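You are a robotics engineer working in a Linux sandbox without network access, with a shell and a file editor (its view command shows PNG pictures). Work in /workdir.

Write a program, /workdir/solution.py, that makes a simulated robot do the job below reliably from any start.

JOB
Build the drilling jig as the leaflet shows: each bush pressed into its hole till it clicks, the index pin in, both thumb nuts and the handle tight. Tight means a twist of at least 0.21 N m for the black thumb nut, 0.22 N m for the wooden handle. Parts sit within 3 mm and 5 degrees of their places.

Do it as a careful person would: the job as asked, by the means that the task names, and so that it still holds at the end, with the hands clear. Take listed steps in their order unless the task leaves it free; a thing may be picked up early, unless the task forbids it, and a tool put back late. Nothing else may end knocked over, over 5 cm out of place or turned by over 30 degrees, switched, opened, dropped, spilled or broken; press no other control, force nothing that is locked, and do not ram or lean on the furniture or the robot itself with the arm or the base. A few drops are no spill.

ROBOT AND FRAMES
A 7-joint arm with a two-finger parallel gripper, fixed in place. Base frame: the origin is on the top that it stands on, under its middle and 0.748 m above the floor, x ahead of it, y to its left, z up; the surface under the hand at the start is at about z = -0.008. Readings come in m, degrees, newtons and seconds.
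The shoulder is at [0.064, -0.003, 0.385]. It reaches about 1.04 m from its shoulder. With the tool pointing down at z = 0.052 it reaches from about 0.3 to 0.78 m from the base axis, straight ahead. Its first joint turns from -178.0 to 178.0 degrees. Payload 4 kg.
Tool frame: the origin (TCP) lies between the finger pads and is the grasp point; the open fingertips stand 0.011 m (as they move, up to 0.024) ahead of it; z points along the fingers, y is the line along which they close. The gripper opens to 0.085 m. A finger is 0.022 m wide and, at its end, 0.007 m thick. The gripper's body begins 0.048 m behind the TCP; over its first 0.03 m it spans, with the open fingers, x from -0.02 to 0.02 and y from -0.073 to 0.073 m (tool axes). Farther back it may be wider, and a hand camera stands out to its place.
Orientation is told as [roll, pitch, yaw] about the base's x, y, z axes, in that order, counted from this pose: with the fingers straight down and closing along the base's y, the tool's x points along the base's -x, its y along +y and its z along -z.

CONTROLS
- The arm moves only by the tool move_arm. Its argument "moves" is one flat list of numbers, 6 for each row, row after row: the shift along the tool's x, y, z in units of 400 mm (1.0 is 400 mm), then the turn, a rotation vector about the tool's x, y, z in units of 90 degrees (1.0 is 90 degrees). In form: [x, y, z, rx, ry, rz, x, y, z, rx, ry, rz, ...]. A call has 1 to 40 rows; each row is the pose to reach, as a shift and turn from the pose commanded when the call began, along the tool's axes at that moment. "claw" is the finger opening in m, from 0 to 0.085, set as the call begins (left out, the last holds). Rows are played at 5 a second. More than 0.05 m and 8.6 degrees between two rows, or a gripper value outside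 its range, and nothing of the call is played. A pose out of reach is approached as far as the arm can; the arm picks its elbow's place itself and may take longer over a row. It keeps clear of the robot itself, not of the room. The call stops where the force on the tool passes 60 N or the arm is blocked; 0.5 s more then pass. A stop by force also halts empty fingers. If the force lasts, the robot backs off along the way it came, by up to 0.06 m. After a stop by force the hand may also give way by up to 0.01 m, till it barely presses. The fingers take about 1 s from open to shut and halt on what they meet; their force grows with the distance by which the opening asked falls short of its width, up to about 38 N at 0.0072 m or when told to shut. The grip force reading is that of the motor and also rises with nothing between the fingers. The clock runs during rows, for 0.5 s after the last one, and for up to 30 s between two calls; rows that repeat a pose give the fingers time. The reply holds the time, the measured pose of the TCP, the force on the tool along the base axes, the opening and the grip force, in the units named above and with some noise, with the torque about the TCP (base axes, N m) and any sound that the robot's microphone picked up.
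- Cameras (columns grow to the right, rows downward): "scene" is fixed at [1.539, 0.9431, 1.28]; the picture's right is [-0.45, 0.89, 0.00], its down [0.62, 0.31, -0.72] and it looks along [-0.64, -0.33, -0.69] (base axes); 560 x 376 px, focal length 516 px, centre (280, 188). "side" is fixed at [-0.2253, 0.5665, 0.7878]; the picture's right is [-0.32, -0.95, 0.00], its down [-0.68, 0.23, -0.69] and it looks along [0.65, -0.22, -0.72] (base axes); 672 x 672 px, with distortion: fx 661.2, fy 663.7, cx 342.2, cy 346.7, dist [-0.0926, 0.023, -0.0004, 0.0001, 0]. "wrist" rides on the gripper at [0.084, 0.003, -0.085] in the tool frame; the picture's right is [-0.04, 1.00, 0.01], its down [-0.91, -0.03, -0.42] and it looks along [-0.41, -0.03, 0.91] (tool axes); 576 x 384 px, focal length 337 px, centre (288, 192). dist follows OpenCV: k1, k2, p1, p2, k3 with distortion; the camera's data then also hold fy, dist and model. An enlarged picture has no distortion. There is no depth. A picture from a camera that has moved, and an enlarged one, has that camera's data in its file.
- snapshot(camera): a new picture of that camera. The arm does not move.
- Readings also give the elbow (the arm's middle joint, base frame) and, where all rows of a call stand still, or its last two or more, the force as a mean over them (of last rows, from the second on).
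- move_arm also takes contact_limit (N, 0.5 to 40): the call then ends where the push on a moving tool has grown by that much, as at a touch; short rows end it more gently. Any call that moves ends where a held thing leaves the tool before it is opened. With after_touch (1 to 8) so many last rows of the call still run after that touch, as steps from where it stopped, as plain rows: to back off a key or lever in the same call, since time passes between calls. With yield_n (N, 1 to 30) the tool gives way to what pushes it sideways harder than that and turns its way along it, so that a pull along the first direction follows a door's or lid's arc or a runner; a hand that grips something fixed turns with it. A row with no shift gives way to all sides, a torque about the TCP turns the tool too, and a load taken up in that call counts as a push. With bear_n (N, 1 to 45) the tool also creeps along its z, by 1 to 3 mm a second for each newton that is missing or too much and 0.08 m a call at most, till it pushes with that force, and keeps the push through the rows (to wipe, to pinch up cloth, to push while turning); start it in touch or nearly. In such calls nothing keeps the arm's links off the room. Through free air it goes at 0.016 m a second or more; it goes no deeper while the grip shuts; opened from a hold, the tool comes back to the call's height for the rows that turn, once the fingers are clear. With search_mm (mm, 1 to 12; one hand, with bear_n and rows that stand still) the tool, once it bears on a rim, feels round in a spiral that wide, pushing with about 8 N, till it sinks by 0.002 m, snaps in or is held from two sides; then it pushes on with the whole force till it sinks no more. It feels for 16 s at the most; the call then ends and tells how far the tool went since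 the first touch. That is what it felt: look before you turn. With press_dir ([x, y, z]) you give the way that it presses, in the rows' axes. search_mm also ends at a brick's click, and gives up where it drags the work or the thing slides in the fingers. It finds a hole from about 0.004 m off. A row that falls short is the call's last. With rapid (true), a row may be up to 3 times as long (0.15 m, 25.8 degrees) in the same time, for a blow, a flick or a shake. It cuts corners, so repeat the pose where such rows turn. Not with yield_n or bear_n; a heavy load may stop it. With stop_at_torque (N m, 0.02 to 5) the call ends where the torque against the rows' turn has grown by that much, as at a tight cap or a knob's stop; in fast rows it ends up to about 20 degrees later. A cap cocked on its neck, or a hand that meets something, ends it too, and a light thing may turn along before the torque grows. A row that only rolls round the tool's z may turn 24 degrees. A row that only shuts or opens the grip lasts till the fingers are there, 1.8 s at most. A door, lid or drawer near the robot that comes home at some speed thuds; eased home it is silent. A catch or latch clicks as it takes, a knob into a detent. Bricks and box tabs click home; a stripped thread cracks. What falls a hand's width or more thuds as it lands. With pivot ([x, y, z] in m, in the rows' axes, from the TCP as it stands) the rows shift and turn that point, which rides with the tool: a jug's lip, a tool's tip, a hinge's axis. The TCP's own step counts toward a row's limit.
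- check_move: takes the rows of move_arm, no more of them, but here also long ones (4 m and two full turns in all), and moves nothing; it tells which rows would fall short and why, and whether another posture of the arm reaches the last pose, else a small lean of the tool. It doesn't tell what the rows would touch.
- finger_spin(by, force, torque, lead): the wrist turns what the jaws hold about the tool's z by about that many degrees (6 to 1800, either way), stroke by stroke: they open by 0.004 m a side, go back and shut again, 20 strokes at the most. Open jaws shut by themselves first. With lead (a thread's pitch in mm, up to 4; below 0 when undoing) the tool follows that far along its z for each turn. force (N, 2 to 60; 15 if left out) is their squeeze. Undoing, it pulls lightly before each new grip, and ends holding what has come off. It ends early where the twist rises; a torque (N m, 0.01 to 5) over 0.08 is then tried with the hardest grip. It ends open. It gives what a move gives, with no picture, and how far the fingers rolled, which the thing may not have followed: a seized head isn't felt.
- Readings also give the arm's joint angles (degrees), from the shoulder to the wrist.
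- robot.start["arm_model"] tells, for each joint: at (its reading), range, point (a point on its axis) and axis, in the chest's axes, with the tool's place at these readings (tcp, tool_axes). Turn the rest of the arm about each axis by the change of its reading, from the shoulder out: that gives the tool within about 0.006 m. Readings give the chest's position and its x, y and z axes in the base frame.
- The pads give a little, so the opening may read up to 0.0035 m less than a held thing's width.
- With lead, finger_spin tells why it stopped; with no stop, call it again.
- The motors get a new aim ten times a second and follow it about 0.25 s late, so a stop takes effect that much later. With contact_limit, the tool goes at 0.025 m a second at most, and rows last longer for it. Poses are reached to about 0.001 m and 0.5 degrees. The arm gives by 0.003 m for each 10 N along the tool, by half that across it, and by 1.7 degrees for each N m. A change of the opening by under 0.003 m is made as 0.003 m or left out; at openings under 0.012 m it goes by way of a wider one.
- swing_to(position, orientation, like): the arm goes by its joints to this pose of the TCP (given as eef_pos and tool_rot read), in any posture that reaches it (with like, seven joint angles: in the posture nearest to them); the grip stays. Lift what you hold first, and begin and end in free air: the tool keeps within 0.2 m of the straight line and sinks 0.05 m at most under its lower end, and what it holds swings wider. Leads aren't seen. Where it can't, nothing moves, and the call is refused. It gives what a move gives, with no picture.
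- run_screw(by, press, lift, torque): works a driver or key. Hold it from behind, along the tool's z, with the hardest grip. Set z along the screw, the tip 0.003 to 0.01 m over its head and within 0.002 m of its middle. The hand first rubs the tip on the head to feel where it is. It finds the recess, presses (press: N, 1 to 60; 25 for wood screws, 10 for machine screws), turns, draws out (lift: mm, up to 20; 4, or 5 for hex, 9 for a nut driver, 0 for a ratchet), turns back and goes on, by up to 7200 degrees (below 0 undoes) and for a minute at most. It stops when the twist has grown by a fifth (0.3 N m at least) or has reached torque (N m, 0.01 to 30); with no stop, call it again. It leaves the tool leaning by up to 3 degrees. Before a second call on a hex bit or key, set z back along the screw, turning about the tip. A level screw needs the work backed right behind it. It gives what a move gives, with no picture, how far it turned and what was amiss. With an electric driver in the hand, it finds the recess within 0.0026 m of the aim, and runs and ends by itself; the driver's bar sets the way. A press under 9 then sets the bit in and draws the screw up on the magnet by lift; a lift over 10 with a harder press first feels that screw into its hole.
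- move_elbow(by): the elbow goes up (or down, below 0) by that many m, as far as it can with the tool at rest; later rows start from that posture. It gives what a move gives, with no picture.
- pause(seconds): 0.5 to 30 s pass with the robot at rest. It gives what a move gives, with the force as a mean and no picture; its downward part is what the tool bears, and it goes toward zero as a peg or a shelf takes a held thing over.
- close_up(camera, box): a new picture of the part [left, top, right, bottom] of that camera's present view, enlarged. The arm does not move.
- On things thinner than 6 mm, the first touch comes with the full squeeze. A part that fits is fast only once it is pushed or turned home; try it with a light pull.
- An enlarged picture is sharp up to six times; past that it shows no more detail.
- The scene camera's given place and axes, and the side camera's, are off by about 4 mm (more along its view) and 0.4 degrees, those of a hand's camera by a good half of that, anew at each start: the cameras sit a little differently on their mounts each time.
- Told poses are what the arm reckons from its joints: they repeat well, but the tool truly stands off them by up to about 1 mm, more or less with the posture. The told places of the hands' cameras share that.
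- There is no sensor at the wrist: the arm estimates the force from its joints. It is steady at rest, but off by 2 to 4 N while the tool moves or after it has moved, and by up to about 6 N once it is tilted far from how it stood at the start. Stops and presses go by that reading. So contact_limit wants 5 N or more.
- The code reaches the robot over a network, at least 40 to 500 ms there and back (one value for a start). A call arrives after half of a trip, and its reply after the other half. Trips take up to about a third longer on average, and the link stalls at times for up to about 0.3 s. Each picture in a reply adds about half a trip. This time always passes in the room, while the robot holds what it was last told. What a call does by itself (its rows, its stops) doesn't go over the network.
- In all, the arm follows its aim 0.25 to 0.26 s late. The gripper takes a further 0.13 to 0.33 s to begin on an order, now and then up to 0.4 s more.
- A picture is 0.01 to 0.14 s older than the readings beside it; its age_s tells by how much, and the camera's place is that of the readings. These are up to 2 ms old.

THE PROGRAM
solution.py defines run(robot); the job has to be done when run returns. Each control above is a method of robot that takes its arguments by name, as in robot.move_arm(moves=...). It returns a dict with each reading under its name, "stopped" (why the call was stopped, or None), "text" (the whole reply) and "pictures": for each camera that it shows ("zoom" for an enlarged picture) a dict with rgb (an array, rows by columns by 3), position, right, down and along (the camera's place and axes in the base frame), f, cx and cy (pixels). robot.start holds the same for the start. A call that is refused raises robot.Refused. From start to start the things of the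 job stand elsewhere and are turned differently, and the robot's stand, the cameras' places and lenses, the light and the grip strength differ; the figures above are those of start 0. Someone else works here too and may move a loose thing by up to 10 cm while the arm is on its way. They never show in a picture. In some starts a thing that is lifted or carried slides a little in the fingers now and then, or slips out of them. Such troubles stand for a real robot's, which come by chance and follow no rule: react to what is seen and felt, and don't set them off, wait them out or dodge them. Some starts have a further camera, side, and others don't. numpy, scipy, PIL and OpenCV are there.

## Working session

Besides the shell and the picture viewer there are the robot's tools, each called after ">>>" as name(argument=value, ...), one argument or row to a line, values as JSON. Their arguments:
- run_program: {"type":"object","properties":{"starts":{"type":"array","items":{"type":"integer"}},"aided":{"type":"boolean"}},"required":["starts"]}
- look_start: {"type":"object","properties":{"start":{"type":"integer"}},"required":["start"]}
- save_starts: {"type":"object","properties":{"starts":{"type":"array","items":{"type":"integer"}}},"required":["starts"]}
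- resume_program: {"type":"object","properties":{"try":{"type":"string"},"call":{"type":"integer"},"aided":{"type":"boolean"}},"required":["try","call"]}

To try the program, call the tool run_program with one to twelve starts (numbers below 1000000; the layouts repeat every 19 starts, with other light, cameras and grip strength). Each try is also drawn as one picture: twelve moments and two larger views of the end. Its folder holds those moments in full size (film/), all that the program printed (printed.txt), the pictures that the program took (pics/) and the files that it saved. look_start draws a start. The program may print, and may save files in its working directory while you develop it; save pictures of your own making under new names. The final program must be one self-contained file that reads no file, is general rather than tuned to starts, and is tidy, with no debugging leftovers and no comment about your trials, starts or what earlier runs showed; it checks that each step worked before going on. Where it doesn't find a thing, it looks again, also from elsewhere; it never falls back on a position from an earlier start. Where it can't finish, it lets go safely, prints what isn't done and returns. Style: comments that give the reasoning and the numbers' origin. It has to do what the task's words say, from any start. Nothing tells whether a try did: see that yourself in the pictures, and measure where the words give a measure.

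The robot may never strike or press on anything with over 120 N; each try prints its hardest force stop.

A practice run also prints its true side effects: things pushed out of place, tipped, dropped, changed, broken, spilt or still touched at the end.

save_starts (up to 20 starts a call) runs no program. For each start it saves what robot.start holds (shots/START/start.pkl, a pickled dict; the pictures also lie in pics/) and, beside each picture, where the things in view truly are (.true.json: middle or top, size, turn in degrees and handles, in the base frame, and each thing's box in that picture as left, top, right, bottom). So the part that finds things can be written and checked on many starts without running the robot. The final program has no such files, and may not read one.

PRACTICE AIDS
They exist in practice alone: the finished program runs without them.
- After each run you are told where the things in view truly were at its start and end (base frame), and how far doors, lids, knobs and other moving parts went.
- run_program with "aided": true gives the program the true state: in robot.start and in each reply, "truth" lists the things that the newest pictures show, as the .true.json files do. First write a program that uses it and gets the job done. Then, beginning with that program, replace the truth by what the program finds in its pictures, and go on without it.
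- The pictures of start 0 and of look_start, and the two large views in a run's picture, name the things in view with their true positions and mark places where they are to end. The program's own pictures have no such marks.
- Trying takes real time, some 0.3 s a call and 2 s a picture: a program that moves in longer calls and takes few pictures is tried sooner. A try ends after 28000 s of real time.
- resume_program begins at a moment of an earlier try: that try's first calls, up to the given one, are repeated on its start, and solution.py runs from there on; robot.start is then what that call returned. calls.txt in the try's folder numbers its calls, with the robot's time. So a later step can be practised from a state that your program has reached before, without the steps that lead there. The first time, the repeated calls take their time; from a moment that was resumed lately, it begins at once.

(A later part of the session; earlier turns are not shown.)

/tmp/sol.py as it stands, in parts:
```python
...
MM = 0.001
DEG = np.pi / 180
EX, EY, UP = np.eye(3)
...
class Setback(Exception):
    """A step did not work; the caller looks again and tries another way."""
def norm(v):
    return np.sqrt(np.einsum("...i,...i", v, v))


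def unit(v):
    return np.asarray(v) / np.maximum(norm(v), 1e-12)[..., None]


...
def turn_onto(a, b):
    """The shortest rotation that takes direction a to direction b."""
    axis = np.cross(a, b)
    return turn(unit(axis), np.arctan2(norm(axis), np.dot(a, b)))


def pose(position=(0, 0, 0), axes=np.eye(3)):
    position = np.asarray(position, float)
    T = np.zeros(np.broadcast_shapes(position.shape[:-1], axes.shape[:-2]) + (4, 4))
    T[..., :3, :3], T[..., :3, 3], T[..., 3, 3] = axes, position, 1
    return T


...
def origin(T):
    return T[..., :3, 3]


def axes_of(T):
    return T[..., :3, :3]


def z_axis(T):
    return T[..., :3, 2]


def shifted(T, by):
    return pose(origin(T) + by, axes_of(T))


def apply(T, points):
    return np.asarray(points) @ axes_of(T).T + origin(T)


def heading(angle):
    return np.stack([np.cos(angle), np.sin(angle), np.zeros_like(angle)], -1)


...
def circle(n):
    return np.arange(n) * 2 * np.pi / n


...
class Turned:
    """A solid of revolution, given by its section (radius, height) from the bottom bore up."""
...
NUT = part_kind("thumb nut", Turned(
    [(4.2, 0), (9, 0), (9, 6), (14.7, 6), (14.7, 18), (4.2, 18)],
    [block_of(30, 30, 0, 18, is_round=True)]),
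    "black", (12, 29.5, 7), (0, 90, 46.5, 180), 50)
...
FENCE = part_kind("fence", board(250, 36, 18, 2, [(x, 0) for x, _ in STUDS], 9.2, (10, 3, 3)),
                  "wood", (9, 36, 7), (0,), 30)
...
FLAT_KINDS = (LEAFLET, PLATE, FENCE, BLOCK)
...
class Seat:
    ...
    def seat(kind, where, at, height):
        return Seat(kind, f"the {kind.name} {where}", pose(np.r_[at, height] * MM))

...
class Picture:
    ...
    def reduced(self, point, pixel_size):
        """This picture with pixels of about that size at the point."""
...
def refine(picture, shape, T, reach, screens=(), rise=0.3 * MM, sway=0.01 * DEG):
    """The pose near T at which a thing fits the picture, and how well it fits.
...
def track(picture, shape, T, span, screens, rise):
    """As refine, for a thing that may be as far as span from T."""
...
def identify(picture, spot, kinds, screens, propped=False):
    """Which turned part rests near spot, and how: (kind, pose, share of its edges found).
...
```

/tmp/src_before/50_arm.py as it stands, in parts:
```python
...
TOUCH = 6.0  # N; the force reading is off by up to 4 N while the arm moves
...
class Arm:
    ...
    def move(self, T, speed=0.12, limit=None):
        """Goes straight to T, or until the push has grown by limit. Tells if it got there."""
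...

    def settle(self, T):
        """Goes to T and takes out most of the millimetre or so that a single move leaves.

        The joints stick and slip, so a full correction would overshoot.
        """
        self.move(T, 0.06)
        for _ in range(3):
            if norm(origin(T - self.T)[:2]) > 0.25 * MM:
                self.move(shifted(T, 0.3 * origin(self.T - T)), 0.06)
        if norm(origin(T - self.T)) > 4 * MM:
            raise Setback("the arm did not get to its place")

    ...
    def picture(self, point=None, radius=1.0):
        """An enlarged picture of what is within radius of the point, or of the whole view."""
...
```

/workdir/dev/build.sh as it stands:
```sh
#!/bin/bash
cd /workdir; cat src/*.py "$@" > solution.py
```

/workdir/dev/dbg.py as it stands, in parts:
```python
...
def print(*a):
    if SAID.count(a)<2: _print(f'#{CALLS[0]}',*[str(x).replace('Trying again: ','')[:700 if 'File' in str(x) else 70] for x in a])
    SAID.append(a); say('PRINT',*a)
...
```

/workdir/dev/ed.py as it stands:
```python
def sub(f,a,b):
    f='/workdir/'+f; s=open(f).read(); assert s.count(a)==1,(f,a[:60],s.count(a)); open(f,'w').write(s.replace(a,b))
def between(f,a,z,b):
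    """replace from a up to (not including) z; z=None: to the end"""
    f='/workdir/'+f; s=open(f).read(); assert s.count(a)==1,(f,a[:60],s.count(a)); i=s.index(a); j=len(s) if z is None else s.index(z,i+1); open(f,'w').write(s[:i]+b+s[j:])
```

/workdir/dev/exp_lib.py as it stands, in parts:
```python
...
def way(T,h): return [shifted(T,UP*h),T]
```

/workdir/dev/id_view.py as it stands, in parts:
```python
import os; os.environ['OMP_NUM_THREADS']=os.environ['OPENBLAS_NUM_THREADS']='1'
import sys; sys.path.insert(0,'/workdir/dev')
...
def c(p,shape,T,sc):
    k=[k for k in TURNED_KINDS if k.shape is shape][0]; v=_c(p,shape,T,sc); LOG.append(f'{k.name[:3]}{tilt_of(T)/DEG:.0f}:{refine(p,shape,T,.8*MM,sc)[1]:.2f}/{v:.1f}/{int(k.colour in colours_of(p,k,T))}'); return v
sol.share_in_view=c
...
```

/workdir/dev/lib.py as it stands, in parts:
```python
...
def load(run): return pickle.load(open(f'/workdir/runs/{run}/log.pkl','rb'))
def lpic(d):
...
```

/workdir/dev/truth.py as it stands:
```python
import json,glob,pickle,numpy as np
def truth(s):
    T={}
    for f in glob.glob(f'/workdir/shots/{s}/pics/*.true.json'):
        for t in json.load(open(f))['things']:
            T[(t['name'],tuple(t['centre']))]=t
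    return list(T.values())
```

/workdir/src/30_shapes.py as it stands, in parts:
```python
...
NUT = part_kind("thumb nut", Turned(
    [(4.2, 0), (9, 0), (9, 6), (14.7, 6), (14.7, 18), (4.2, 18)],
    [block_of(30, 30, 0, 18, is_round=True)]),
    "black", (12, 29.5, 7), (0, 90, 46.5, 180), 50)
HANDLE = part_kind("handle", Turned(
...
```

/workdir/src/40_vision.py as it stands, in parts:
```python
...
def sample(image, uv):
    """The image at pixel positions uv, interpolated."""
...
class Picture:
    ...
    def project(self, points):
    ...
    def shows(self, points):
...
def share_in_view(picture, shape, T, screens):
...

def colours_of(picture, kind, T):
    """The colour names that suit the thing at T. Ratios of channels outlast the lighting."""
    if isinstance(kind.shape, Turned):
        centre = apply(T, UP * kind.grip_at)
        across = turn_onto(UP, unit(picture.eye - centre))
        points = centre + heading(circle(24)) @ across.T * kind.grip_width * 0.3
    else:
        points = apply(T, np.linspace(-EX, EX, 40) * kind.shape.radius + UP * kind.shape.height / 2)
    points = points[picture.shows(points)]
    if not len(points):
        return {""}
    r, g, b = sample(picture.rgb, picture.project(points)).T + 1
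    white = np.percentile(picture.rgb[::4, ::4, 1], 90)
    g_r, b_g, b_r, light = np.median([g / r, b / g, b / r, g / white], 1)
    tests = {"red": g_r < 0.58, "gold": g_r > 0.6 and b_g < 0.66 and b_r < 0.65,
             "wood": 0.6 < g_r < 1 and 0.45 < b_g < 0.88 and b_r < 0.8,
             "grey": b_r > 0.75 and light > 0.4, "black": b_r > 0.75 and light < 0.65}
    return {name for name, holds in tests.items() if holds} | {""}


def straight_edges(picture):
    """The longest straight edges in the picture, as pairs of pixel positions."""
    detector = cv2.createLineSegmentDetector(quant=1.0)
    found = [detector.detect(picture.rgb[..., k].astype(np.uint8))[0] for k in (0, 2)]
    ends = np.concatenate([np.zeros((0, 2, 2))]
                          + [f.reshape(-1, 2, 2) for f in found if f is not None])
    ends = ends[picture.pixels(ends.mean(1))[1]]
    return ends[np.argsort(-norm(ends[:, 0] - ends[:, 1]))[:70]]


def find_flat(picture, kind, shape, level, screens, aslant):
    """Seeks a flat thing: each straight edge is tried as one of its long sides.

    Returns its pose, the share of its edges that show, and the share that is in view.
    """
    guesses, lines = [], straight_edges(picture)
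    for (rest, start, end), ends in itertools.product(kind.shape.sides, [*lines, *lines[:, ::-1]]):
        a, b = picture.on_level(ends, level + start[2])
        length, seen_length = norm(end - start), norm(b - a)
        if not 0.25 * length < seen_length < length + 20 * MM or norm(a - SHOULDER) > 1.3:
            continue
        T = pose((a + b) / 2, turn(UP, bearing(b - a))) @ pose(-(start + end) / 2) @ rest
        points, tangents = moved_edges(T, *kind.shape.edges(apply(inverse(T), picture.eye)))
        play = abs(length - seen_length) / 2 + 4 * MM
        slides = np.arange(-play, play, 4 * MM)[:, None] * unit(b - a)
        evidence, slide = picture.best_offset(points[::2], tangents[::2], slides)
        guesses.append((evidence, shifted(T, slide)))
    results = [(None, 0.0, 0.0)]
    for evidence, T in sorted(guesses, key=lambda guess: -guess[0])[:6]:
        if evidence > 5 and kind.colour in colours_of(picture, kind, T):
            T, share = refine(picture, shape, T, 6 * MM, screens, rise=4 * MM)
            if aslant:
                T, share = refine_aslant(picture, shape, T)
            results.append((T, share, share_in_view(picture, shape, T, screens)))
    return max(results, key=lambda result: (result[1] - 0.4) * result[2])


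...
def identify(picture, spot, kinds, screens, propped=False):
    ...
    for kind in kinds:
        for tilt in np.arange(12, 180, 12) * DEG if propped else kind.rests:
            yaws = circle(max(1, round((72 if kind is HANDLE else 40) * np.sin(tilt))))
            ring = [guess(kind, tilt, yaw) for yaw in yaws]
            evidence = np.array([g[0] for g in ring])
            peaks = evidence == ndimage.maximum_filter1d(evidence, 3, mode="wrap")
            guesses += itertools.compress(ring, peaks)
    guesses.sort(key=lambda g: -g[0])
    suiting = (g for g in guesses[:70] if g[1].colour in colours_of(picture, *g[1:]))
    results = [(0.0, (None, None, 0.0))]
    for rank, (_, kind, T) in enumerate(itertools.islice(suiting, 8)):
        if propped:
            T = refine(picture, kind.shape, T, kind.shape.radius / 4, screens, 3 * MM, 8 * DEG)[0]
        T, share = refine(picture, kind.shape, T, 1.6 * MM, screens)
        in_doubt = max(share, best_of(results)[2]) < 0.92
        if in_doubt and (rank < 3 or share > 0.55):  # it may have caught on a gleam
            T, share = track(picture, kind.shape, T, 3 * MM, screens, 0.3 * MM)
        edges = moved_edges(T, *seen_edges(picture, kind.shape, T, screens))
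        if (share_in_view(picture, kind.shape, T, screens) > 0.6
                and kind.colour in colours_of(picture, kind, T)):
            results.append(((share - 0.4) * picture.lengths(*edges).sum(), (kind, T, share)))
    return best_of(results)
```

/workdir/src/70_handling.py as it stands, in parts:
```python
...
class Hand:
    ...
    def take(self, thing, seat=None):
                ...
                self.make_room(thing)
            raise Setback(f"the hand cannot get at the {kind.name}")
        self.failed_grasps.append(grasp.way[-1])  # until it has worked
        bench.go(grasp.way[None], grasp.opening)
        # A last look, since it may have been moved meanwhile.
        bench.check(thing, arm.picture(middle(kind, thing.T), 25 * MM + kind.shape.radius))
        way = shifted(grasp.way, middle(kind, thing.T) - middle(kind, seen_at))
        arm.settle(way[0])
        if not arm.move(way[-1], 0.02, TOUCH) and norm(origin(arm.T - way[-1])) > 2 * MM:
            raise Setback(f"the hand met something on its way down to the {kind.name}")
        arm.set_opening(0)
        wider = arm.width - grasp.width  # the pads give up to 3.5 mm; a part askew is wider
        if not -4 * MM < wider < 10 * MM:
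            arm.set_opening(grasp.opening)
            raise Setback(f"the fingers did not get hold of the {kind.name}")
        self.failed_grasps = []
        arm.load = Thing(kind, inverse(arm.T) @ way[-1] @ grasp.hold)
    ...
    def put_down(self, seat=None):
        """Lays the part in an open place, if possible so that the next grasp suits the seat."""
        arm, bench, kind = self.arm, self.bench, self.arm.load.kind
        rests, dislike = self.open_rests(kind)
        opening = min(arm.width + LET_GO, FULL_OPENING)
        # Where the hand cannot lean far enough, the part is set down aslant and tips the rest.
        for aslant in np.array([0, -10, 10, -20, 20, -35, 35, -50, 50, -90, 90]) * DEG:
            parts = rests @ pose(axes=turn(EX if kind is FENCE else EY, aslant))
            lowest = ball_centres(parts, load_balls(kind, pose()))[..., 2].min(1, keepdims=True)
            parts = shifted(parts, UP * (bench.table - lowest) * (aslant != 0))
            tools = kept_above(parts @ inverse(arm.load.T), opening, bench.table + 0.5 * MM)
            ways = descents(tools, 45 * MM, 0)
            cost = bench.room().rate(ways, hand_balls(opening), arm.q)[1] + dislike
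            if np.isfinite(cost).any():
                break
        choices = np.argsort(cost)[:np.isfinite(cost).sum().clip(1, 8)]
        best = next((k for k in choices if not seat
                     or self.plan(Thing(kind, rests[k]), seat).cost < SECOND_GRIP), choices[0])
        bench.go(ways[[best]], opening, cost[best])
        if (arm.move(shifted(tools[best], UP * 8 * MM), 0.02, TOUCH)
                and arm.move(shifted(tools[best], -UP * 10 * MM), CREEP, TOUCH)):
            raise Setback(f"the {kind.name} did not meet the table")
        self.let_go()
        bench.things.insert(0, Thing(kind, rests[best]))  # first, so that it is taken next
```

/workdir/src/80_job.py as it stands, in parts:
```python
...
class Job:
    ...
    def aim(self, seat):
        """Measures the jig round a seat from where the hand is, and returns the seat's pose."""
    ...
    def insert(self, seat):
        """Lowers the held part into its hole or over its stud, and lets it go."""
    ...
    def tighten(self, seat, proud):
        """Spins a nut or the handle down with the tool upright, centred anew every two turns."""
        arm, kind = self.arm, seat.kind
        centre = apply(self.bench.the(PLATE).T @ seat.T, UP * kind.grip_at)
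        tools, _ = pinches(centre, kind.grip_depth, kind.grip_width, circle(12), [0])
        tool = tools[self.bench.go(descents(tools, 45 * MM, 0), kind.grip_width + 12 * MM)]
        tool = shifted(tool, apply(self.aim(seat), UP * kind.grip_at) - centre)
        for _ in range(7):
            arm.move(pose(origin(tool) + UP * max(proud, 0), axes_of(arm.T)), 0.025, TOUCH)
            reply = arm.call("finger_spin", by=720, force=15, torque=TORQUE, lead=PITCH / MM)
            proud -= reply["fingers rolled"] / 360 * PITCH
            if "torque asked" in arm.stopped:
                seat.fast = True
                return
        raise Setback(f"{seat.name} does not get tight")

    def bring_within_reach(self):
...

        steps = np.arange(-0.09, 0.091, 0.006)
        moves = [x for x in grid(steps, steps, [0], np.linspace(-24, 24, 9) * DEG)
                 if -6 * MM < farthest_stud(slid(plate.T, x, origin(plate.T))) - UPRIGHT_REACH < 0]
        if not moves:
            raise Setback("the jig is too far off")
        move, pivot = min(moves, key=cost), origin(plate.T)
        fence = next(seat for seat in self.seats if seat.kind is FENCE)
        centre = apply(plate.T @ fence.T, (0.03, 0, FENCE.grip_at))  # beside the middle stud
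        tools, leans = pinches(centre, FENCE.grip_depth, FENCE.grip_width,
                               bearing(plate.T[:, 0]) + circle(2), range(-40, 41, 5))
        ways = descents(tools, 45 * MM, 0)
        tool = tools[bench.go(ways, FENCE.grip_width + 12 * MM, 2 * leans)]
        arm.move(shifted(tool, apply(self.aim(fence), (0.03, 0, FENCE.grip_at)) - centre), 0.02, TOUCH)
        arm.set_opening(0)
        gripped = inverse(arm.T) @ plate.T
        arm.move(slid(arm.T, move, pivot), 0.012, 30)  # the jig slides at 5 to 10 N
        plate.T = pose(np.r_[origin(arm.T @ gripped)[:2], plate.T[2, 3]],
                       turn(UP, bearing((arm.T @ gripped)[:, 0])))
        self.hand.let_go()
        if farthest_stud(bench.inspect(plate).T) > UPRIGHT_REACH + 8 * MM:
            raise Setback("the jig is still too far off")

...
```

```bash
cd /workdir && cat src/10_geometry.py src/20_collision.py
```

```text
import itertools
from contextlib import suppress
from dataclasses import dataclass

import cv2
import numpy as np
from scipy import ndimage
from scipy.spatial.transform import Rotation

# ---------------------------------------------------------------------------
# Geometry. Lengths are in m, angles in radians, and a pose is a 4 x 4 matrix.
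# ---------------------------------------------------------------------------

MM = 0.001
DEG = np.pi / 180
EX, EY, UP = np.eye(3)
TOOL_DOWN = np.diag([-1.0, 1.0, -1.0])  # the tool's axes when tool_rot reads zero


class Setback(Exception):
    """A step did not work; the caller looks again and tries another way."""


def norm(v):
    return np.sqrt(np.einsum("...i,...i", v, v))


def unit(v):
    return np.asarray(v) / np.maximum(norm(v), 1e-12)[..., None]


def turn(axis, angle):
    """Rotation matrices about one unit axis, for any array of angles."""
    k = np.cross(np.eye(3), axis)
    angle = np.asarray(angle, float)[..., None, None]
    return np.eye(3) + np.sin(angle) * k + (1 - np.cos(angle)) * (k @ k)


def turn_onto(a, b):
    """The shortest rotation that takes direction a to direction b."""
    axis = np.cross(a, b)
    return turn(unit(axis), np.arctan2(norm(axis), np.dot(a, b)))


def pose(position=(0, 0, 0), axes=np.eye(3)):
    position = np.asarray(position, float)
    T = np.zeros(np.broadcast_shapes(position.shape[:-1], axes.shape[:-2]) + (4, 4))
    T[..., :3, :3], T[..., :3, 3], T[..., 3, 3] = axes, position, 1
    return T


def small_pose(x):
    """The pose given by a shift x[:3] and a rotation vector x[3:]."""
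    return pose(x[:3], turn(unit(x[3:]), norm(x[3:])))


def origin(T):
    return T[..., :3, 3]


def axes_of(T):
    return T[..., :3, :3]


def z_axis(T):
    return T[..., :3, 2]


def shifted(T, by):
    return pose(origin(T) + by, axes_of(T))


def apply(T, points):
    return np.asarray(points) @ axes_of(T).T + origin(T)


def heading(angle):
    return np.stack([np.cos(angle), np.sin(angle), np.zeros_like(angle)], -1)


def bearing(v):
    return np.arctan2(v[..., 1], v[..., 0])


def circle(n):
    return np.arange(n) * 2 * np.pi / n


def grid(*ranges):
    return np.stack(np.meshgrid(*ranges), -1).reshape(-1, len(ranges))


def best_of(scored):
    return max(scored, key=lambda pair: pair[0])[1]


inverse = np.linalg.inv

# ---------------------------------------------------------------------------
# The arm's kinematics: robot.start["arm_model"] with all joints turned to zero.
# ---------------------------------------------------------------------------

SHOULDER = np.array([0.06, 0.0, 0.3848])
UPPER_ARM, FOREARM, WRIST_TO_TCP = 0.4208, 0.3143, 0.3097
UPPER_ARM_OFFSET, FOREARM_OFFSET = -0.0118, 0.0130
JOINT_MIN = np.array([-175, -126, -175, 2, -175, -117, -175]) * DEG
JOINT_MAX = np.array([175, 126, 175, 145, 175, 117, 175]) * DEG


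def forward(q):
    """Tool poses, elbow points and wrist points for an array of joint angles."""
    q = np.moveaxis(q, -1, 0)
    R = turn(UP, q[0]) @ turn(EY, q[1])
    elbow = SHOULDER + R @ [0, UPPER_ARM_OFFSET, UPPER_ARM]
    R = R @ turn(UP, -q[2]) @ turn(EY, q[3])
    wrist = elbow + R @ [0, FOREARM_OFFSET, FOREARM]
    R = R @ turn(UP, -q[4]) @ turn(EY, q[5]) @ turn(UP, np.pi - q[6])
    return pose(wrist + R[..., 2] * WRIST_TO_TCP, R), elbow, wrist


def backward(T, q3, wrist_side):
    """Joint angles for tool poses, given joint 3 and the sign of joint 6; NaN out of reach.

    The wrist's distance from the shoulder fixes the elbow, its direction the first two
    joints, and the rotation that is left the last three.
    """
    w = origin(T) - z_axis(T) * WRIST_TO_TCP - SHOULDER
    s3, c3 = np.sin(q3), np.cos(q3)
    a, b = 2 * UPPER_ARM * FOREARM, -2 * UPPER_ARM_OFFSET * FOREARM * s3
    c = (norm(w) ** 2 - UPPER_ARM ** 2 - FOREARM ** 2 - UPPER_ARM_OFFSET ** 2
         - FOREARM_OFFSET ** 2 - 2 * UPPER_ARM_OFFSET * FOREARM_OFFSET * c3)
    with np.errstate(invalid="ignore"):
        q4 = np.arctan2(b, a) + np.arccos(c / np.hypot(a, b))
        x = c3 * FOREARM * np.sin(q4) + s3 * FOREARM_OFFSET
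        y = -s3 * FOREARM * np.sin(q4) + c3 * FOREARM_OFFSET + UPPER_ARM_OFFSET
        z = UPPER_ARM + FOREARM * np.cos(q4)
        ahead = np.sqrt(x * x + z * z - w[..., 2] ** 2)
    q1 = bearing(w) - np.arctan2(y, ahead)
    q2 = np.arctan2(ahead, w[..., 2]) - np.arctan2(x, z)
    q3 = q3 + 0 * q1
    R = turn(UP, q1) @ turn(EY, q2) @ turn(UP, -q3) @ turn(EY, q4)
    M = np.swapaxes(R, -1, -2) @ axes_of(T)
    q5 = -np.arctan2(wrist_side * M[..., 1, 2], wrist_side * M[..., 0, 2])
    q6 = wrist_side * np.arccos(np.clip(M[..., 2, 2], -1, 1))
    q7 = np.pi - np.arctan2(wrist_side * M[..., 2, 1], -wrist_side * M[..., 2, 0])
    return (np.stack([q1, q2, q3, q4, q5, q6, q7], -1) + np.pi) % (2 * np.pi) - np.pi


def joint_room(q):
    """How far the joint nearest to its end is from it; below zero where q is no posture."""
    return np.nan_to_num(np.minimum(q - JOINT_MIN, JOINT_MAX - q), nan=-1).min(-1)


def strain(q):
    """A cost that favours a high elbow and joints well inside their ranges."""
    near_end = np.maximum(0, 1 - np.minimum(q - JOINT_MIN, JOINT_MAX - q) / (20 * DEG))
    return 0.5 * q[..., 2] ** 2 + 0.05 * q[..., 4] ** 2 + 2 * (near_end ** 2).sum(-1)


# ---------------------------------------------------------------------------
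# Keeping clear: the robot is a set of balls, the room a set of boxes and cylinders.
# ---------------------------------------------------------------------------

FULL_OPENING = 0.085
PAD_HALF_WIDTH = 0.011
FAR = 0.05  # clearances beyond this are all alike


@dataclass
class Solid:
    """A box of these half sizes about a pose, or the cylinder along z within that box."""
    T: np.ndarray
    half: tuple
    is_round: bool = False

    def distance(self, points):
        d = np.abs((points - origin(self.T)) @ axes_of(self.T))
        if self.is_round:
            d = np.stack([np.hypot(d[..., 0], d[..., 1]), d[..., 2]], -1) - self.half[1:]
        else:
            d = d - self.half
        return norm(np.maximum(d, 0)) + np.minimum(d.max(-1), 0)

    def corners(self):
        return apply(self.T, np.array(list(itertools.product((-1, 1), repeat=3))) * self.half)

    def top(self):
        return self.corners()[:, 2].max()


def behind(solids, points, eye):
    """Which points the solids hide from eye. Cylinders count as their boxes."""
    hidden = np.zeros((eye - points).shape[:-1], bool)
    for solid in solids:
        local = inverse(solid.T)
        start = apply(local, points)
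        ray = apply(local, eye) - start + 1e-12
        a, b = (-np.array(solid.half) - start) / ray, (solid.half - start) / ray
        enters, leaves = np.minimum(a, b).max(-1), np.maximum(a, b).min(-1)
        hidden |= (enters < leaves) & (leaves > 0.004) & (enters < 1)
    return hidden


# The robot's own stand, measured in the fixed cameras' pictures: slab, foot, column, pole.
STAND = [Solid(pose((0.015, 0.035, 0.085)), (0.107, 0.177, 0.017)),
         Solid(pose((0.0, 0.0, 0.03)), (0.105, 0.105, 0.045), True),
         Solid(pose((0.06, 0.0, 0.27)), (0.055, 0.055, 0.17), True),
         Solid(pose((-0.06, 0.16, 0.7)), (0.04, 0.04, 0.6), True)]


def fingertip(opening):
    """How far the fingertips stand ahead of the TCP: they ride on links 57.5 mm long."""
    return np.sqrt(0.0575 ** 2 - (opening / 2 - 0.0055) ** 2) - 0.0332


def finger_corners(opening):
    """The corners of the finger on the +y side: of its pad, and of the rib behind that."""
    corners = [*itertools.product((-11, 11), (0, 7.5), (0, -38)),
               *itertools.product((-7.5, 7.5), (14.5,), (-7, -40))]
    return np.array(corners) * MM + [0, opening / 2, fingertip(opening)]


def hand_balls(opening):
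    """Rows of (x, y, z, radius) that cover the hand, from side views of it."""
    y, tip = opening / 2 / MM, fingertip(opening) / MM
    finger = [(x, y + 3.5, tip - z, 3.5) for x in (-7.5, 0, 7.5) for z in (3.5, 10, 17, 25, 33)]
    finger += [(*corner, 0) for corner in finger_corners(opening) / MM]
    finger += [(0, y + 7, tip - z, 7) for z in (11, 20, 30)]
    finger += [(x, y + out, tip - z, 11) for x in (-5, 5) for out, z in ((11, 45), (24, 50))]
    finger += [(x, y / 2 + 11, tip / 2 - 58, 12) for x in (-10, 10)]
    finger += [(0, y / 2 + 43, tip - 70, 18), (0, 60, tip - 92, 18), (0, 14, -64, 20),
               (0, 25, -86, 24)]
    balls = finger + [(x, -y, z, r) for x, y, z, r in finger]
    balls += [(0, 0, -z, 47) for z in (125, 160, 195, 230, 265)]
    balls += [(-42, y, z, 18) for y in (-12, 12) for z in (-93, -110)]  # the box at the back
    balls += [(81, 0, -98, 27), (52, 0, -113, 18)]  # the camera and its bracket
    balls += [(55, y, -152, 26) for y in (-26, 0, 26)]  # the housing above them
    return np.array(balls) * MM


def ball_centres(T, balls):
    return balls[:, :3] @ np.swapaxes(axes_of(T), -1, -2) + origin(T)[..., None, :]


def tip_height(T, opening):
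    """The height of the fingers' lowest corner."""
    corners = np.vstack([finger_corners(opening) * [1, side, 1] for side in (-1, 1)])
    return ball_centres(T, corners)[..., 2].min(-1)


class Room:
    """The table and the solids on it, as they matter to one movement."""

    def __init__(self, table, solids):
        self.table, self.solids = table, STAND + list(solids)

    def solid_gap(self, centres, radii):
        """The least distance of each set of balls from the solids; centres is (..., balls, 3)."""
        radii = np.broadcast_to(radii, centres.shape[:-1])
        gap = np.full(radii.shape, FAR)
        lows, highs = ([centres[..., k] + side * radii for k in range(3)] for side in (-1, 1))
        for solid in self.solids:
            corners = solid.corners()
            low, high = corners.min(0) - FAR, corners.max(0) + FAR
            near = lows[2] < high[2]
            for k in (0, 1):
                near &= (highs[k] > low[k]) & (lows[k] < high[k])
            gap[near] = np.minimum(gap[near], solid.distance(centres[near]) - radii[near])
        return gap.min(-1)

    def gap(self, centres, radii):
        return np.minimum((centres[..., 2] - radii).min(-1) - self.table,
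                          self.solid_gap(centres, radii))

    def arm_gap(self, q):
        """Clearance of wrist, forearm and elbow, and of the hand from the upper arm."""
        T, elbow, wrist = (a[..., None, :] if k else a for k, a in enumerate(forward(q)))
        along = np.linspace(0, 1, 6)[:, None]
        upper = elbow + (SHOULDER - elbow) * along
        centres = np.concatenate([wrist + (elbow - wrist) * along, upper[..., 1:4, :]], -2)
        gap = self.gap(centres, np.array([72, 65, 55, 55, 65, 75, 65, 55, 55]) * MM)
        hand = wrist + (origin(T)[..., None, :] - wrist) * along[2:]
        apart = norm(hand[..., :, None, :] - upper[..., None, :, :]).min((-1, -2))
        return np.minimum(gap, apart - 0.14)

    def postures(self, ways, now):
        """The best posture to begin each way (ways, poses, 4, 4) in, and its cost.

        Joint 3 is the arm's spare freedom; it hardly changes in a straight move, so it is
        held along a way. The cost is infinite where no posture follows the whole way.
        """
        q3 = np.repeat(np.array([0, -15, 15, -30, 30, -50, 50, -75, 75]) * DEG, 2)
        side = np.resize([1, -1], len(q3))
        q = backward(ways[:, None], q3[:, None], side[:, None])
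        steady = np.abs(np.nan_to_num(np.diff(q, axis=2))).sum(2).max(-1) < 50 * DEG
        usable = (joint_room(q).min(-1) > 2.5 * DEG) & (q[..., 3].min(-1) > 12 * DEG) & steady
        cost = np.full(usable.shape, np.inf)
        if usable.any():
            good = q[usable]
            gap = self.arm_gap(good).min(-1)
            cost[usable] = np.where(gap > 5 * MM, strain(good).max(-1) + (1 - gap / FAR) ** 2
                                    + 0.15 * norm(good[:, 0] - now), np.inf)
        best = cost.argmin(1)
        rows = np.arange(len(ways))
        return q[rows, best, 0], cost[rows, best]

    def rate(self, ways, balls, now):
        """As postures, but a way also costs more the closer the balls come to anything."""
        centres, radii = ball_centres(ways, balls), balls[:, 3] * 1.1
        gap = self.solid_gap(centres, radii).min(-1)
        free = np.minimum(gap, (centres[..., 2] - radii).min((1, 2)) - self.table) > 0.5 * MM
        q, cost = np.zeros((len(ways), 7)), np.full(len(ways), np.inf)
        q[free], cost[free] = self.postures(ways[free], now)
        return q, cost + 4 * np.exp(-gap.clip(0) / (4 * MM))

    def route(self, start, goal, balls, rng, refusals=0):
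        """Postures through which straight joint moves lead clear from start to goal.

        Short and low routes are tried first. They keep 25 mm clear, except near an end that
        is itself closer than that. Once the robot has refused two, the plain ones are skipped.
        """
        def gaps(q):
            return np.minimum(self.gap(ball_centres(forward(q)[0], balls), balls[:, 3]),
                              self.arm_gap(q))

        def clear(a, b):
            for step in (8 * DEG, 1 * DEG):
                q = np.linspace(a, b, int(norm(b - a) / step) + 2)
                wanted = np.minimum(25 * MM, (end_gaps + 0.03 * norm(q[:, None] - ends)).min(1))
                if joint_room(q).min() < -1 * DEG or (gaps(q) < wanted - 2 * MM).any():
                    return False
            return True

        def raised(q, height):
            up = backward(shifted(forward(q)[0], UP * height), q[2], np.copysign(1, q[5]))
            if joint_room(up) > 0 and np.abs(up - q).max() < 60 * DEG:
                return up
            return q - np.eye(7)[1] * height / 0.6  # lift by the shoulder alone

        def candidates():
            yield []
            for height in (0.04, 0.08, 0.14):
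                yield [raised((start + goal) / 2, height)]
                yield [raised(start, height), raised(goal, height)]
            for spread in np.linspace(0.05, 0.7, 500):
                shares = np.sort(rng.uniform(-0.3, 1.3, rng.integers(1, 4))).clip(0, 1)
                yield [np.clip(raised(start + (goal - start) * s, rng.uniform(0, 0.1 + spread / 2))
                               + rng.normal(0, spread, 7) * rng.random(),
                               JOINT_MIN + 4 * DEG, JOINT_MAX - 4 * DEG) for s in shares]

        ends = np.array([start, goal])
        end_gaps = gaps(ends)
        for vias in itertools.islice(candidates(), 100 * max(0, refusals - 1), None):
            stops = [start, *vias, goal]
            if all(clear(a, b) for a, b in zip(stops, stops[1:])):
                return stops[1:]
        return None
```

```bash
cd /workdir && python3 - <<'E'
import sys; sys.path.insert(0,'dev')
from ed import *
between('src/40_vision.py','def colours_of(','def straight_edges(','''def has_colour(picture, points, colour):
    """Whether most of the points are of that colour. Ratios of channels outlast the lighting."""
    points = points[picture.shows(points)]
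    if not len(points):
        return False
    r, g, b = sample(picture.rgb, picture.project(points)).T + 1
    white = np.percentile(picture.rgb[::4, ::4, 1], 90)
    g_r, b_g, b_r, light = np.median([g / r, b / g, b / r, g / white], 1)
    return {"red": g_r < 0.58,
            "gold": g_r > 0.6 and b_g < 0.66 and b_r < 0.65,
            "wood": 0.6 < g_r < 1 and 0.45 < b_g < 0.88 and b_r < 0.8,
            "grey": b_r > 0.75 and light > 0.4,
            "black": b_r > 0.75 and light < 0.65}[colour]


def colour_suits(picture, kind, T):
    """Whether what is at T has the colour of that kind. A nut's brass boss shows its way up."""
    shape, ring, colour = kind.shape, heading(circle(24)), kind.colour
    centre = apply(T, UP * kind.grip_at)
    sight = unit(picture.eye - centre)
    facing = sight @ z_axis(T)
    if kind in FLAT_KINDS:
        points = apply(T, np.linspace(-EX, EX, 40) * shape.radius + UP * shape.height / 2)
    elif kind is NUT and abs(facing) > 0.4:
        face, wheel, face_colour = (18, 18, colour) if facing > 0 else (0, 6, "gold")
        if not has_colour(picture, apply(T, (ring * 6.6 + UP * face) * MM), face_colour):
            return False
        points = apply(T, (ring * 12.5 + UP * wheel) * MM)
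    else:
        points = centre + ring @ turn_onto(UP, sight).T * kind.grip_width * 0.3
    return not colour or has_colour(picture, points, colour)


''')
sub('src/40_vision.py','evidence > 5 and kind.colour in colours_of(picture, kind, T)','evidence > 5 and colour_suits(picture, kind, T)')
sub('src/40_vision.py','if g[1].colour in colours_of(picture, *g[1:]))','if colour_suits(picture, *g[1:]))')
sub('src/40_vision.py','''        if (share_in_view(picture, kind.shape, T, screens) > 0.6
                and kind.colour in colours_of(picture, kind, T)):''','''        if share_in_view(picture, kind.shape, T, screens) > 0.6 and colour_suits(picture, kind, T):''')
sub('dev/id_view.py','k.colour in colours_of(p,k,T)','colour_suits(p,k,T)')
sub('src/50_arm.py','''    def settle(self, T):''','''    def approach(self, T):
        """Goes gently to T, and tells whether it got there before it met anything.

        The force reading may pass the limit in free air, so it takes two stops to count.
        """
        return any(self.move(T, 0.02, TOUCH) or norm(origin(self.T - T)) < 2 * MM for _ in range(2))

    def settle(self, T):''')
sub('src/70_handling.py','if not arm.move(way[-1], 0.02, TOUCH) and norm(origin(arm.T - way[-1])) > 2 * MM:','if not arm.approach(way[-1]):')
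sub('src/70_handling.py','if (arm.move(shifted(tools[best], UP * 8 * MM), 0.02, TOUCH)','if (arm.approach(shifted(tools[best], UP * 8 * MM))')
sub('src/80_job.py','''            arm.move(pose(origin(tool) + UP * max(proud, 0), axes_of(arm.T)), 0.025, TOUCH)
''','''            if not arm.approach(pose(origin(tool) + UP * max(proud, 0), axes_of(arm.T))):
                break
''')
sub('src/80_job.py','''            if "torque asked" in arm.stopped:
                seat.fast = True
                return
        raise Setback(f"{seat.name} does not get tight")''','''            if arm.stopped:
                break
        seat.fast = "torque asked" in arm.stopped
        if not seat.fast:
            raise Setback(f"{seat.name} did not get tight")''')
sub('src/80_job.py','''        arm.move(shifted(tool, apply(self.aim(fence), (0.03, 0, FENCE.grip_at)) - centre), 0.02, TOUCH)
''','''        if not arm.approach(shifted(tool, apply(self.aim(fence), beside_stud) - centre)):
            raise Setback("the hand met something on its way down to the fence")
''')
sub('src/80_job.py','''        centre = apply(plate.T @ fence.T, (0.03, 0, FENCE.grip_at))  # beside the middle stud
''','''        beside_stud = (0.03, 0, FENCE.grip_at)
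        centre = apply(plate.T @ fence.T, beside_stud)
''')
E
python3 dev/id_view.py 018_start3:287=bla,317=bla,336=bla,290=bla,329=bla,521=bla,464 018_start10:335,346 018_start5:264,285,288 018_start9:302
```

```text
018_start3 287 thu152:0.90/1.0/1 thu28:0.80/1.0/1 thu152:0.88/1.0/1 thu133:0.46/1.0/1 thu107:0.66/0.9/1 thu54:0.40/1.0/1 thu83:0.59/1.0/1 thu99:0.59/0.9/1
018_start3 317 thu153:0.68/1.0/1 thu74:0.29/1.0/1 thu94:0.37/1.0/1 thu153:0.64/1.0/1 thu81:0.28/1.0/1 thu103:0.32/1.0/1 thu136:0.34/1.0/1 thu55:0.40/1.0/1
018_start3 336 thu153:0.66/1.0/1 thu153:0.66/1.0/1 thu153:0.64/1.0/1 thu98:0.42/1.0/1 thu75:0.37/1.0/1 thu35:0.66/1.0/1 thu105:0.42/1.0/1 thu82:0.41/1.0/1
018_start3 290 thu153:0.69/1.0/1 thu110:0.38/1.0/1 thu152:0.69/1.0/1 thu70:0.40/1.0/1 thu155:0.57/0.9/1 thu106:0.39/1.0/1 thu36:0.59/1.0/1 thu24:0.53/1.0/1
018_start3 329 thu151:0.66/1.0/1 thu111:0.37/1.0/1 thu151:0.69/1.0/1 thu69:0.46/1.0/1 thu154:0.65/0.9/1 thu26:0.61/1.0/1 thu101:0.39/1.0/1 thu93:0.37/1.0/1
018_start3 521 thu153:0.68/1.0/1 thu155:0.68/0.9/1 thu153:0.69/1.0/1 thu43:0.63/1.0/1 thu57:0.72/1.0/1 thu26:0.63/1.0/1 thu34:0.60/1.0/1 thu71:0.60/1.0/1
018_start3 464 thu0:1.00/1.0/1 spa90:0.39/1.0/1 spa90:0.39/1.0/1 spa90:0.26/1.0/1 spa90:0.26/1.0/1 thu47:0.54/1.0/1 thu46:0.50/1.0/1 thu47:0.51/1.0/1
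018_start10 335 gol0:0.49/1.0/1 sil79:0.44/1.0/1 thu47:0.52/1.0/1 gol79:0.50/1.0/1 gol79:0.50/1.0/1 han79:0.34/0.8/1 gol90:0.48/1.0/1 gol79:0.46/1.0/1
018_start10 346 thu90:0.90/1.0/1 thu90:0.57/1.0/1 sil79:0.47/1.0/1 thu46:0.46/1.0/1 sil90:0.50/1.0/1 thu90:0.46/1.0/1 sil90:0.35/1.0/1 han79:0.40/0.9/1
018_start5 264 thu180:0.84/1.0/1 thu46:0.68/1.0/1 thu46:0.65/1.0/1 thu46:0.60/1.0/1 gol0:0.58/1.0/1 spa90:0.61/1.0/1 spa90:0.61/1.0/1 thu90:0.54/1.0/1
018_start5 285 thu180:0.73/1.0/1 thu47:0.65/1.0/1 thu47:0.63/1.0/1 spa90:0.50/0.9/1 spa90:0.50/0.9/1 thu46:0.57/1.0/1 sil90:0.59/1.0/1 gol0:0.52/1.0/1
018_start5 288 thu90:0.89/1.0/1 spa90:0.60/1.0/1 spa90:0.60/1.0/1 thu90:0.79/1.0/1 sil90:0.45/1.0/1 spa90:0.42/1.0/1 spa90:0.42/1.0/1 sil90:0.44/1.0/1
018_start9 302 thu90:0.96/1.0/1 sil79:0.58/1.0/1 spa90:0.46/1.0/1 spa90:0.46/1.0/1 spa90:0.40/1.0/1 spa90:0.40/1.0/1 thu90:0.67/1.0/1 thu46:0.50/1.0/1
```

View /workdir/view/a.png

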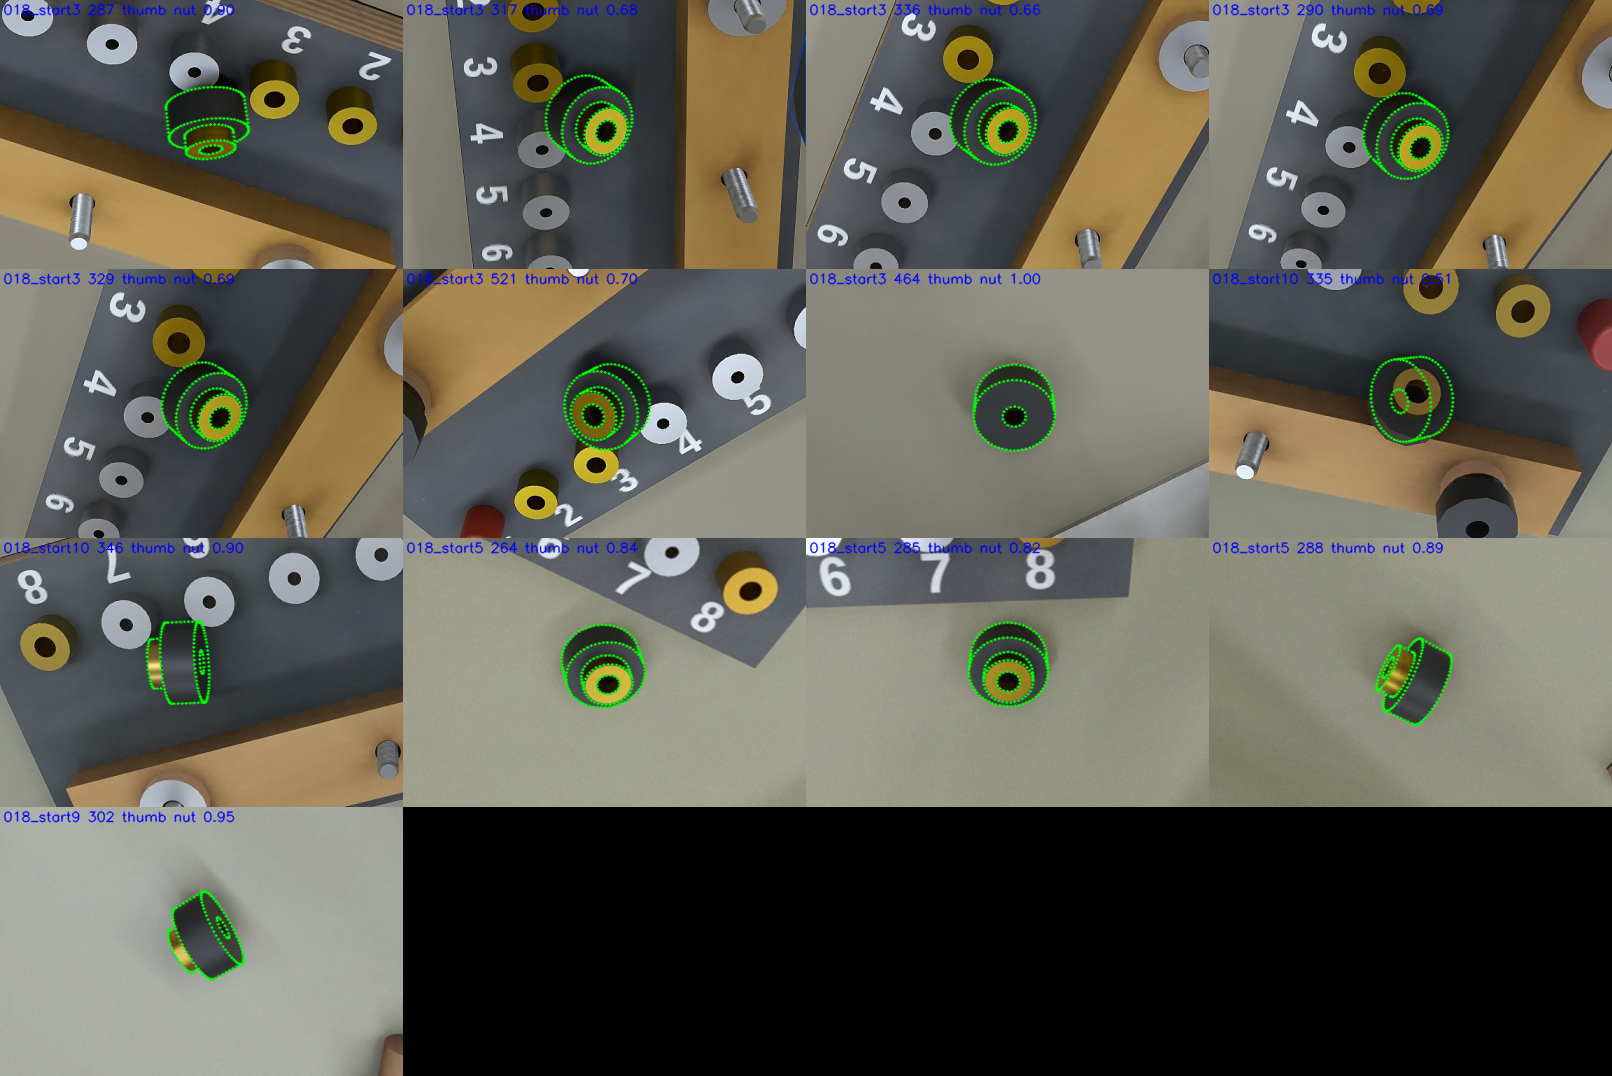

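```bash
cd /workdir && cat > /tmp/nb.py <<'E'
import sys; sys.path.insert(0,'/workdir/dev')
from lib import *
cases=[('018_start5',264,0),('018_start5',285,0),('018_start5',327,0),('018_start5',335,0),('018_start5',288,0),('018_start9',302,0),('018_start10',346,0),('018_start3',290,1),('018_start3',521,1),('018_start3',317,1),('018_start10',335,1)]
L={}
data=[]
for run,i,pr in cases:
    P=L.setdefault(run,None) or L.__setitem__(run,load(run)['pics']) or L[run]
    d=P[i]; p=lpic(d); spot=d['point']-UP*.012
    k,T,s=identify(p,spot,[NUT],[],bool(pr)); data.append((p.reduced(spot,.27*MM),T,pr))
for rb,hb,fil,bore in [(9,6,0,4.2),(9,6,.4,4.2),(8.5,6,.4,4.2),(8.2,6,.4,4.2),(8,6,.4,4.2),(8,6,0,4.2),(7.7,6,.4,4.2),(8,6.5,.4,4.2),(8,5.5,.4,4.2),(8,6,.4,4.0),(8,6,.4,4.4)]:
    sec=[(bore,0),(rb,0)]+([(rb,hb-fil),(rb+fil,hb)] if fil else [(rb,hb)])+[(14.7,hb),(14.7,18),(bore,18)]
    sh=Turned(sec,NUT.shape.solids)
    r=[track(p,sh,refine(p,sh,T,1.6*MM,(),(3 if pr else .3)*MM,(4 if pr else .01)*DEG)[0],3*MM,(),.3*MM)[1] for p,T,pr in data]
    print(rb,hb,fil,bore,np.round(r,2),round(np.mean(r),3))
E
python3 /tmp/nb.py
```

```text
9 6 0 4.2 [0.84 0.82 0.84 0.85 0.89 0.96 0.9  0.68 0.7  0.69 0.68] 0.804
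9 6 0.4 4.2 [0.91 0.84 0.89 0.88 0.88 0.95 0.89 0.75 0.72 0.73 0.72] 0.832
8.5 6 0.4 4.2 [0.99 0.97 0.97 0.96 0.95 0.99 0.94 0.98 0.97 0.9  0.97] 0.962
8.2 6 0.4 4.2 [0.96 1.   0.96 0.93 0.95 0.99 0.94 0.97 0.98 0.92 0.98] 0.962
8 6 0.4 4.2 [0.84 0.8  0.76 0.75 0.96 0.99 0.92 0.93 0.99 0.84 0.93] 0.882
8 6 0 4.2 [0.85 0.8  0.76 0.77 0.96 0.99 0.92 0.95 0.98 0.83 0.91] 0.884
7.7 6 0.4 4.2 [0.93 0.98 0.93 0.89 0.93 0.97 0.91 0.78 0.8  0.71 0.73] 0.87
8 6.5 0.4 4.2 [0.87 0.86 0.8  0.84 0.9  0.99 0.81 0.9  0.92 0.78 0.93] 0.873
8 5.5 0.4 4.2 [0.87 0.86 0.86 0.77 0.83 0.8  0.79 0.87 0.91 0.8  0.83] 0.835
8 6 0.4 4.0 [0.83 0.79 0.76 0.75 0.96 0.99 0.93 0.94 0.99 0.84 0.9 ] 0.879
8 6 0.4 4.4 [0.83 0.8  0.76 0.76 0.96 0.99 0.93 0.92 0.95 0.81 0.86] 0.869
```

```bash
cd /workdir && sed -i 's/^for rb,hb,fil,bore in .*/for rb,hb,fil,bore in [(8.4,6,0,4.2),(8.4,6,.4,4.2),(8.3,6,0,4.2)]:/' /tmp/nb.py && python3 - <<'E'
import sys; sys.path.insert(0,'dev')
from ed import *
sub('src/30_shapes.py','(9, 0), (9, 6), (14.7, 6)','(8.4, 0), (8.4, 6), (14.7, 6)')
sub('src/30_shapes.py','(0, 90, 46.5, 180)','(0, 90, 44, 180)')
E
python3 /tmp/nb.py; python3 dev/id_view.py 018_start3:287=bla,317=bla,336=bla,290=bla,329=bla,521=bla,290,521 018_start10:335,335=bla
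```

```text
8.4 6 0 4.2 [0.99 0.98 0.96 0.96 0.95 0.99 0.94 0.96 0.98 0.93 0.96] 0.965
8.4 6 0.4 4.2 [0.99 0.99 0.97 0.97 0.95 0.99 0.94 0.97 0.97 0.93 0.98] 0.968
8.3 6 0 4.2 [0.99 0.98 0.97 0.97 0.96 0.99 0.93 0.97 0.98 0.94 0.97] 0.969
018_start3 287 thu153:0.97/1.0/1 thu153:0.96/1.0/1 thu29:0.78/1.0/1 thu122:0.52/1.0/1 thu54:0.42/1.0/1 thu107:0.68/1.0/1 thu101:0.52/0.9/1 thu82:0.59/1.0/1
018_start3 317 thu153:0.92/1.0/1 thu153:0.93/1.0/1 thu75:0.33/1.0/1 thu96:0.32/1.0/1 thu80:0.29/1.0/1 thu106:0.32/1.0/1 thu125:0.38/1.0/1 thu86:0.33/1.0/1
018_start3 336 thu153:0.96/1.0/1 thu153:0.97/1.0/1 thu100:0.43/1.0/1 thu153:0.95/1.0/1 thu23:0.65/1.0/1 thu35:0.66/1.0/1 thu98:0.37/1.0/1 thu80:0.47/1.0/1
018_start3 290 thu153:0.96/1.0/1 thu153:0.96/1.0/1 thu110:0.37/1.0/1 thu70:0.38/1.0/1 thu154:0.58/1.0/1 thu107:0.35/1.0/1 thu27:0.62/1.0/1 thu24:0.52/1.0/1
018_start3 329 thu153:0.96/1.0/1 thu153:0.96/1.0/1 thu111:0.44/1.0/1 thu69:0.37/1.0/1 thu153:0.55/1.0/1 thu37:0.62/1.0/1 thu102:0.41/1.0/1 thu26:0.60/1.0/1
018_start3 521 thu153:0.98/1.0/1 thu153:0.98/1.0/1 thu154:0.68/1.0/1 thu43:0.62/1.0/1 thu37:0.66/1.0/1 thu26:0.61/1.0/1 thu57:0.70/1.0/1 thu49:0.67/1.0/1
018_start3 290 spa90:0.42/1.0/0 spa90:0.42/1.0/0 thu44:0.57/1.0/1 gol0:0.48/1.0/1 gol79:0.49/1.0/1 sil79:0.44/1.0/1 sil90:0.49/1.0/1 thu90:0.44/1.0/1
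018_start3 521 gol0:0.58/1.0/1 thu44:0.62/1.0/1 thu44:0.63/1.0/1 thu90:0.49/1.0/1 gol90:0.57/1.0/1 thu90:0.44/1.0/1 gol90:0.45/1.0/1 thu44:0.51/1.0/1
018_start10 335 gol0:0.49/1.0/1 sil79:0.44/1.0/1 gol79:0.50/1.0/1 gol79:0.50/1.0/1 han79:0.34/0.8/1 gol90:0.48/1.0/1 gol79:0.46/1.0/1 thu90:0.40/1.0/1
018_start10 335 thu131:0.97/1.0/1 thu131:0.96/1.0/1 thu131:0.97/1.0/1 thu12:0.60/1.0/1 thu101:0.44/1.0/1 thu146:0.66/1.0/1 thu84:0.51/1.0/1 thu50:0.56/1.0/1
```

```bash
cd /workdir && dev/build.sh dev/dbg.py dev/t_job.py && python3 -c "import solution"
```

```text
(no output)
```

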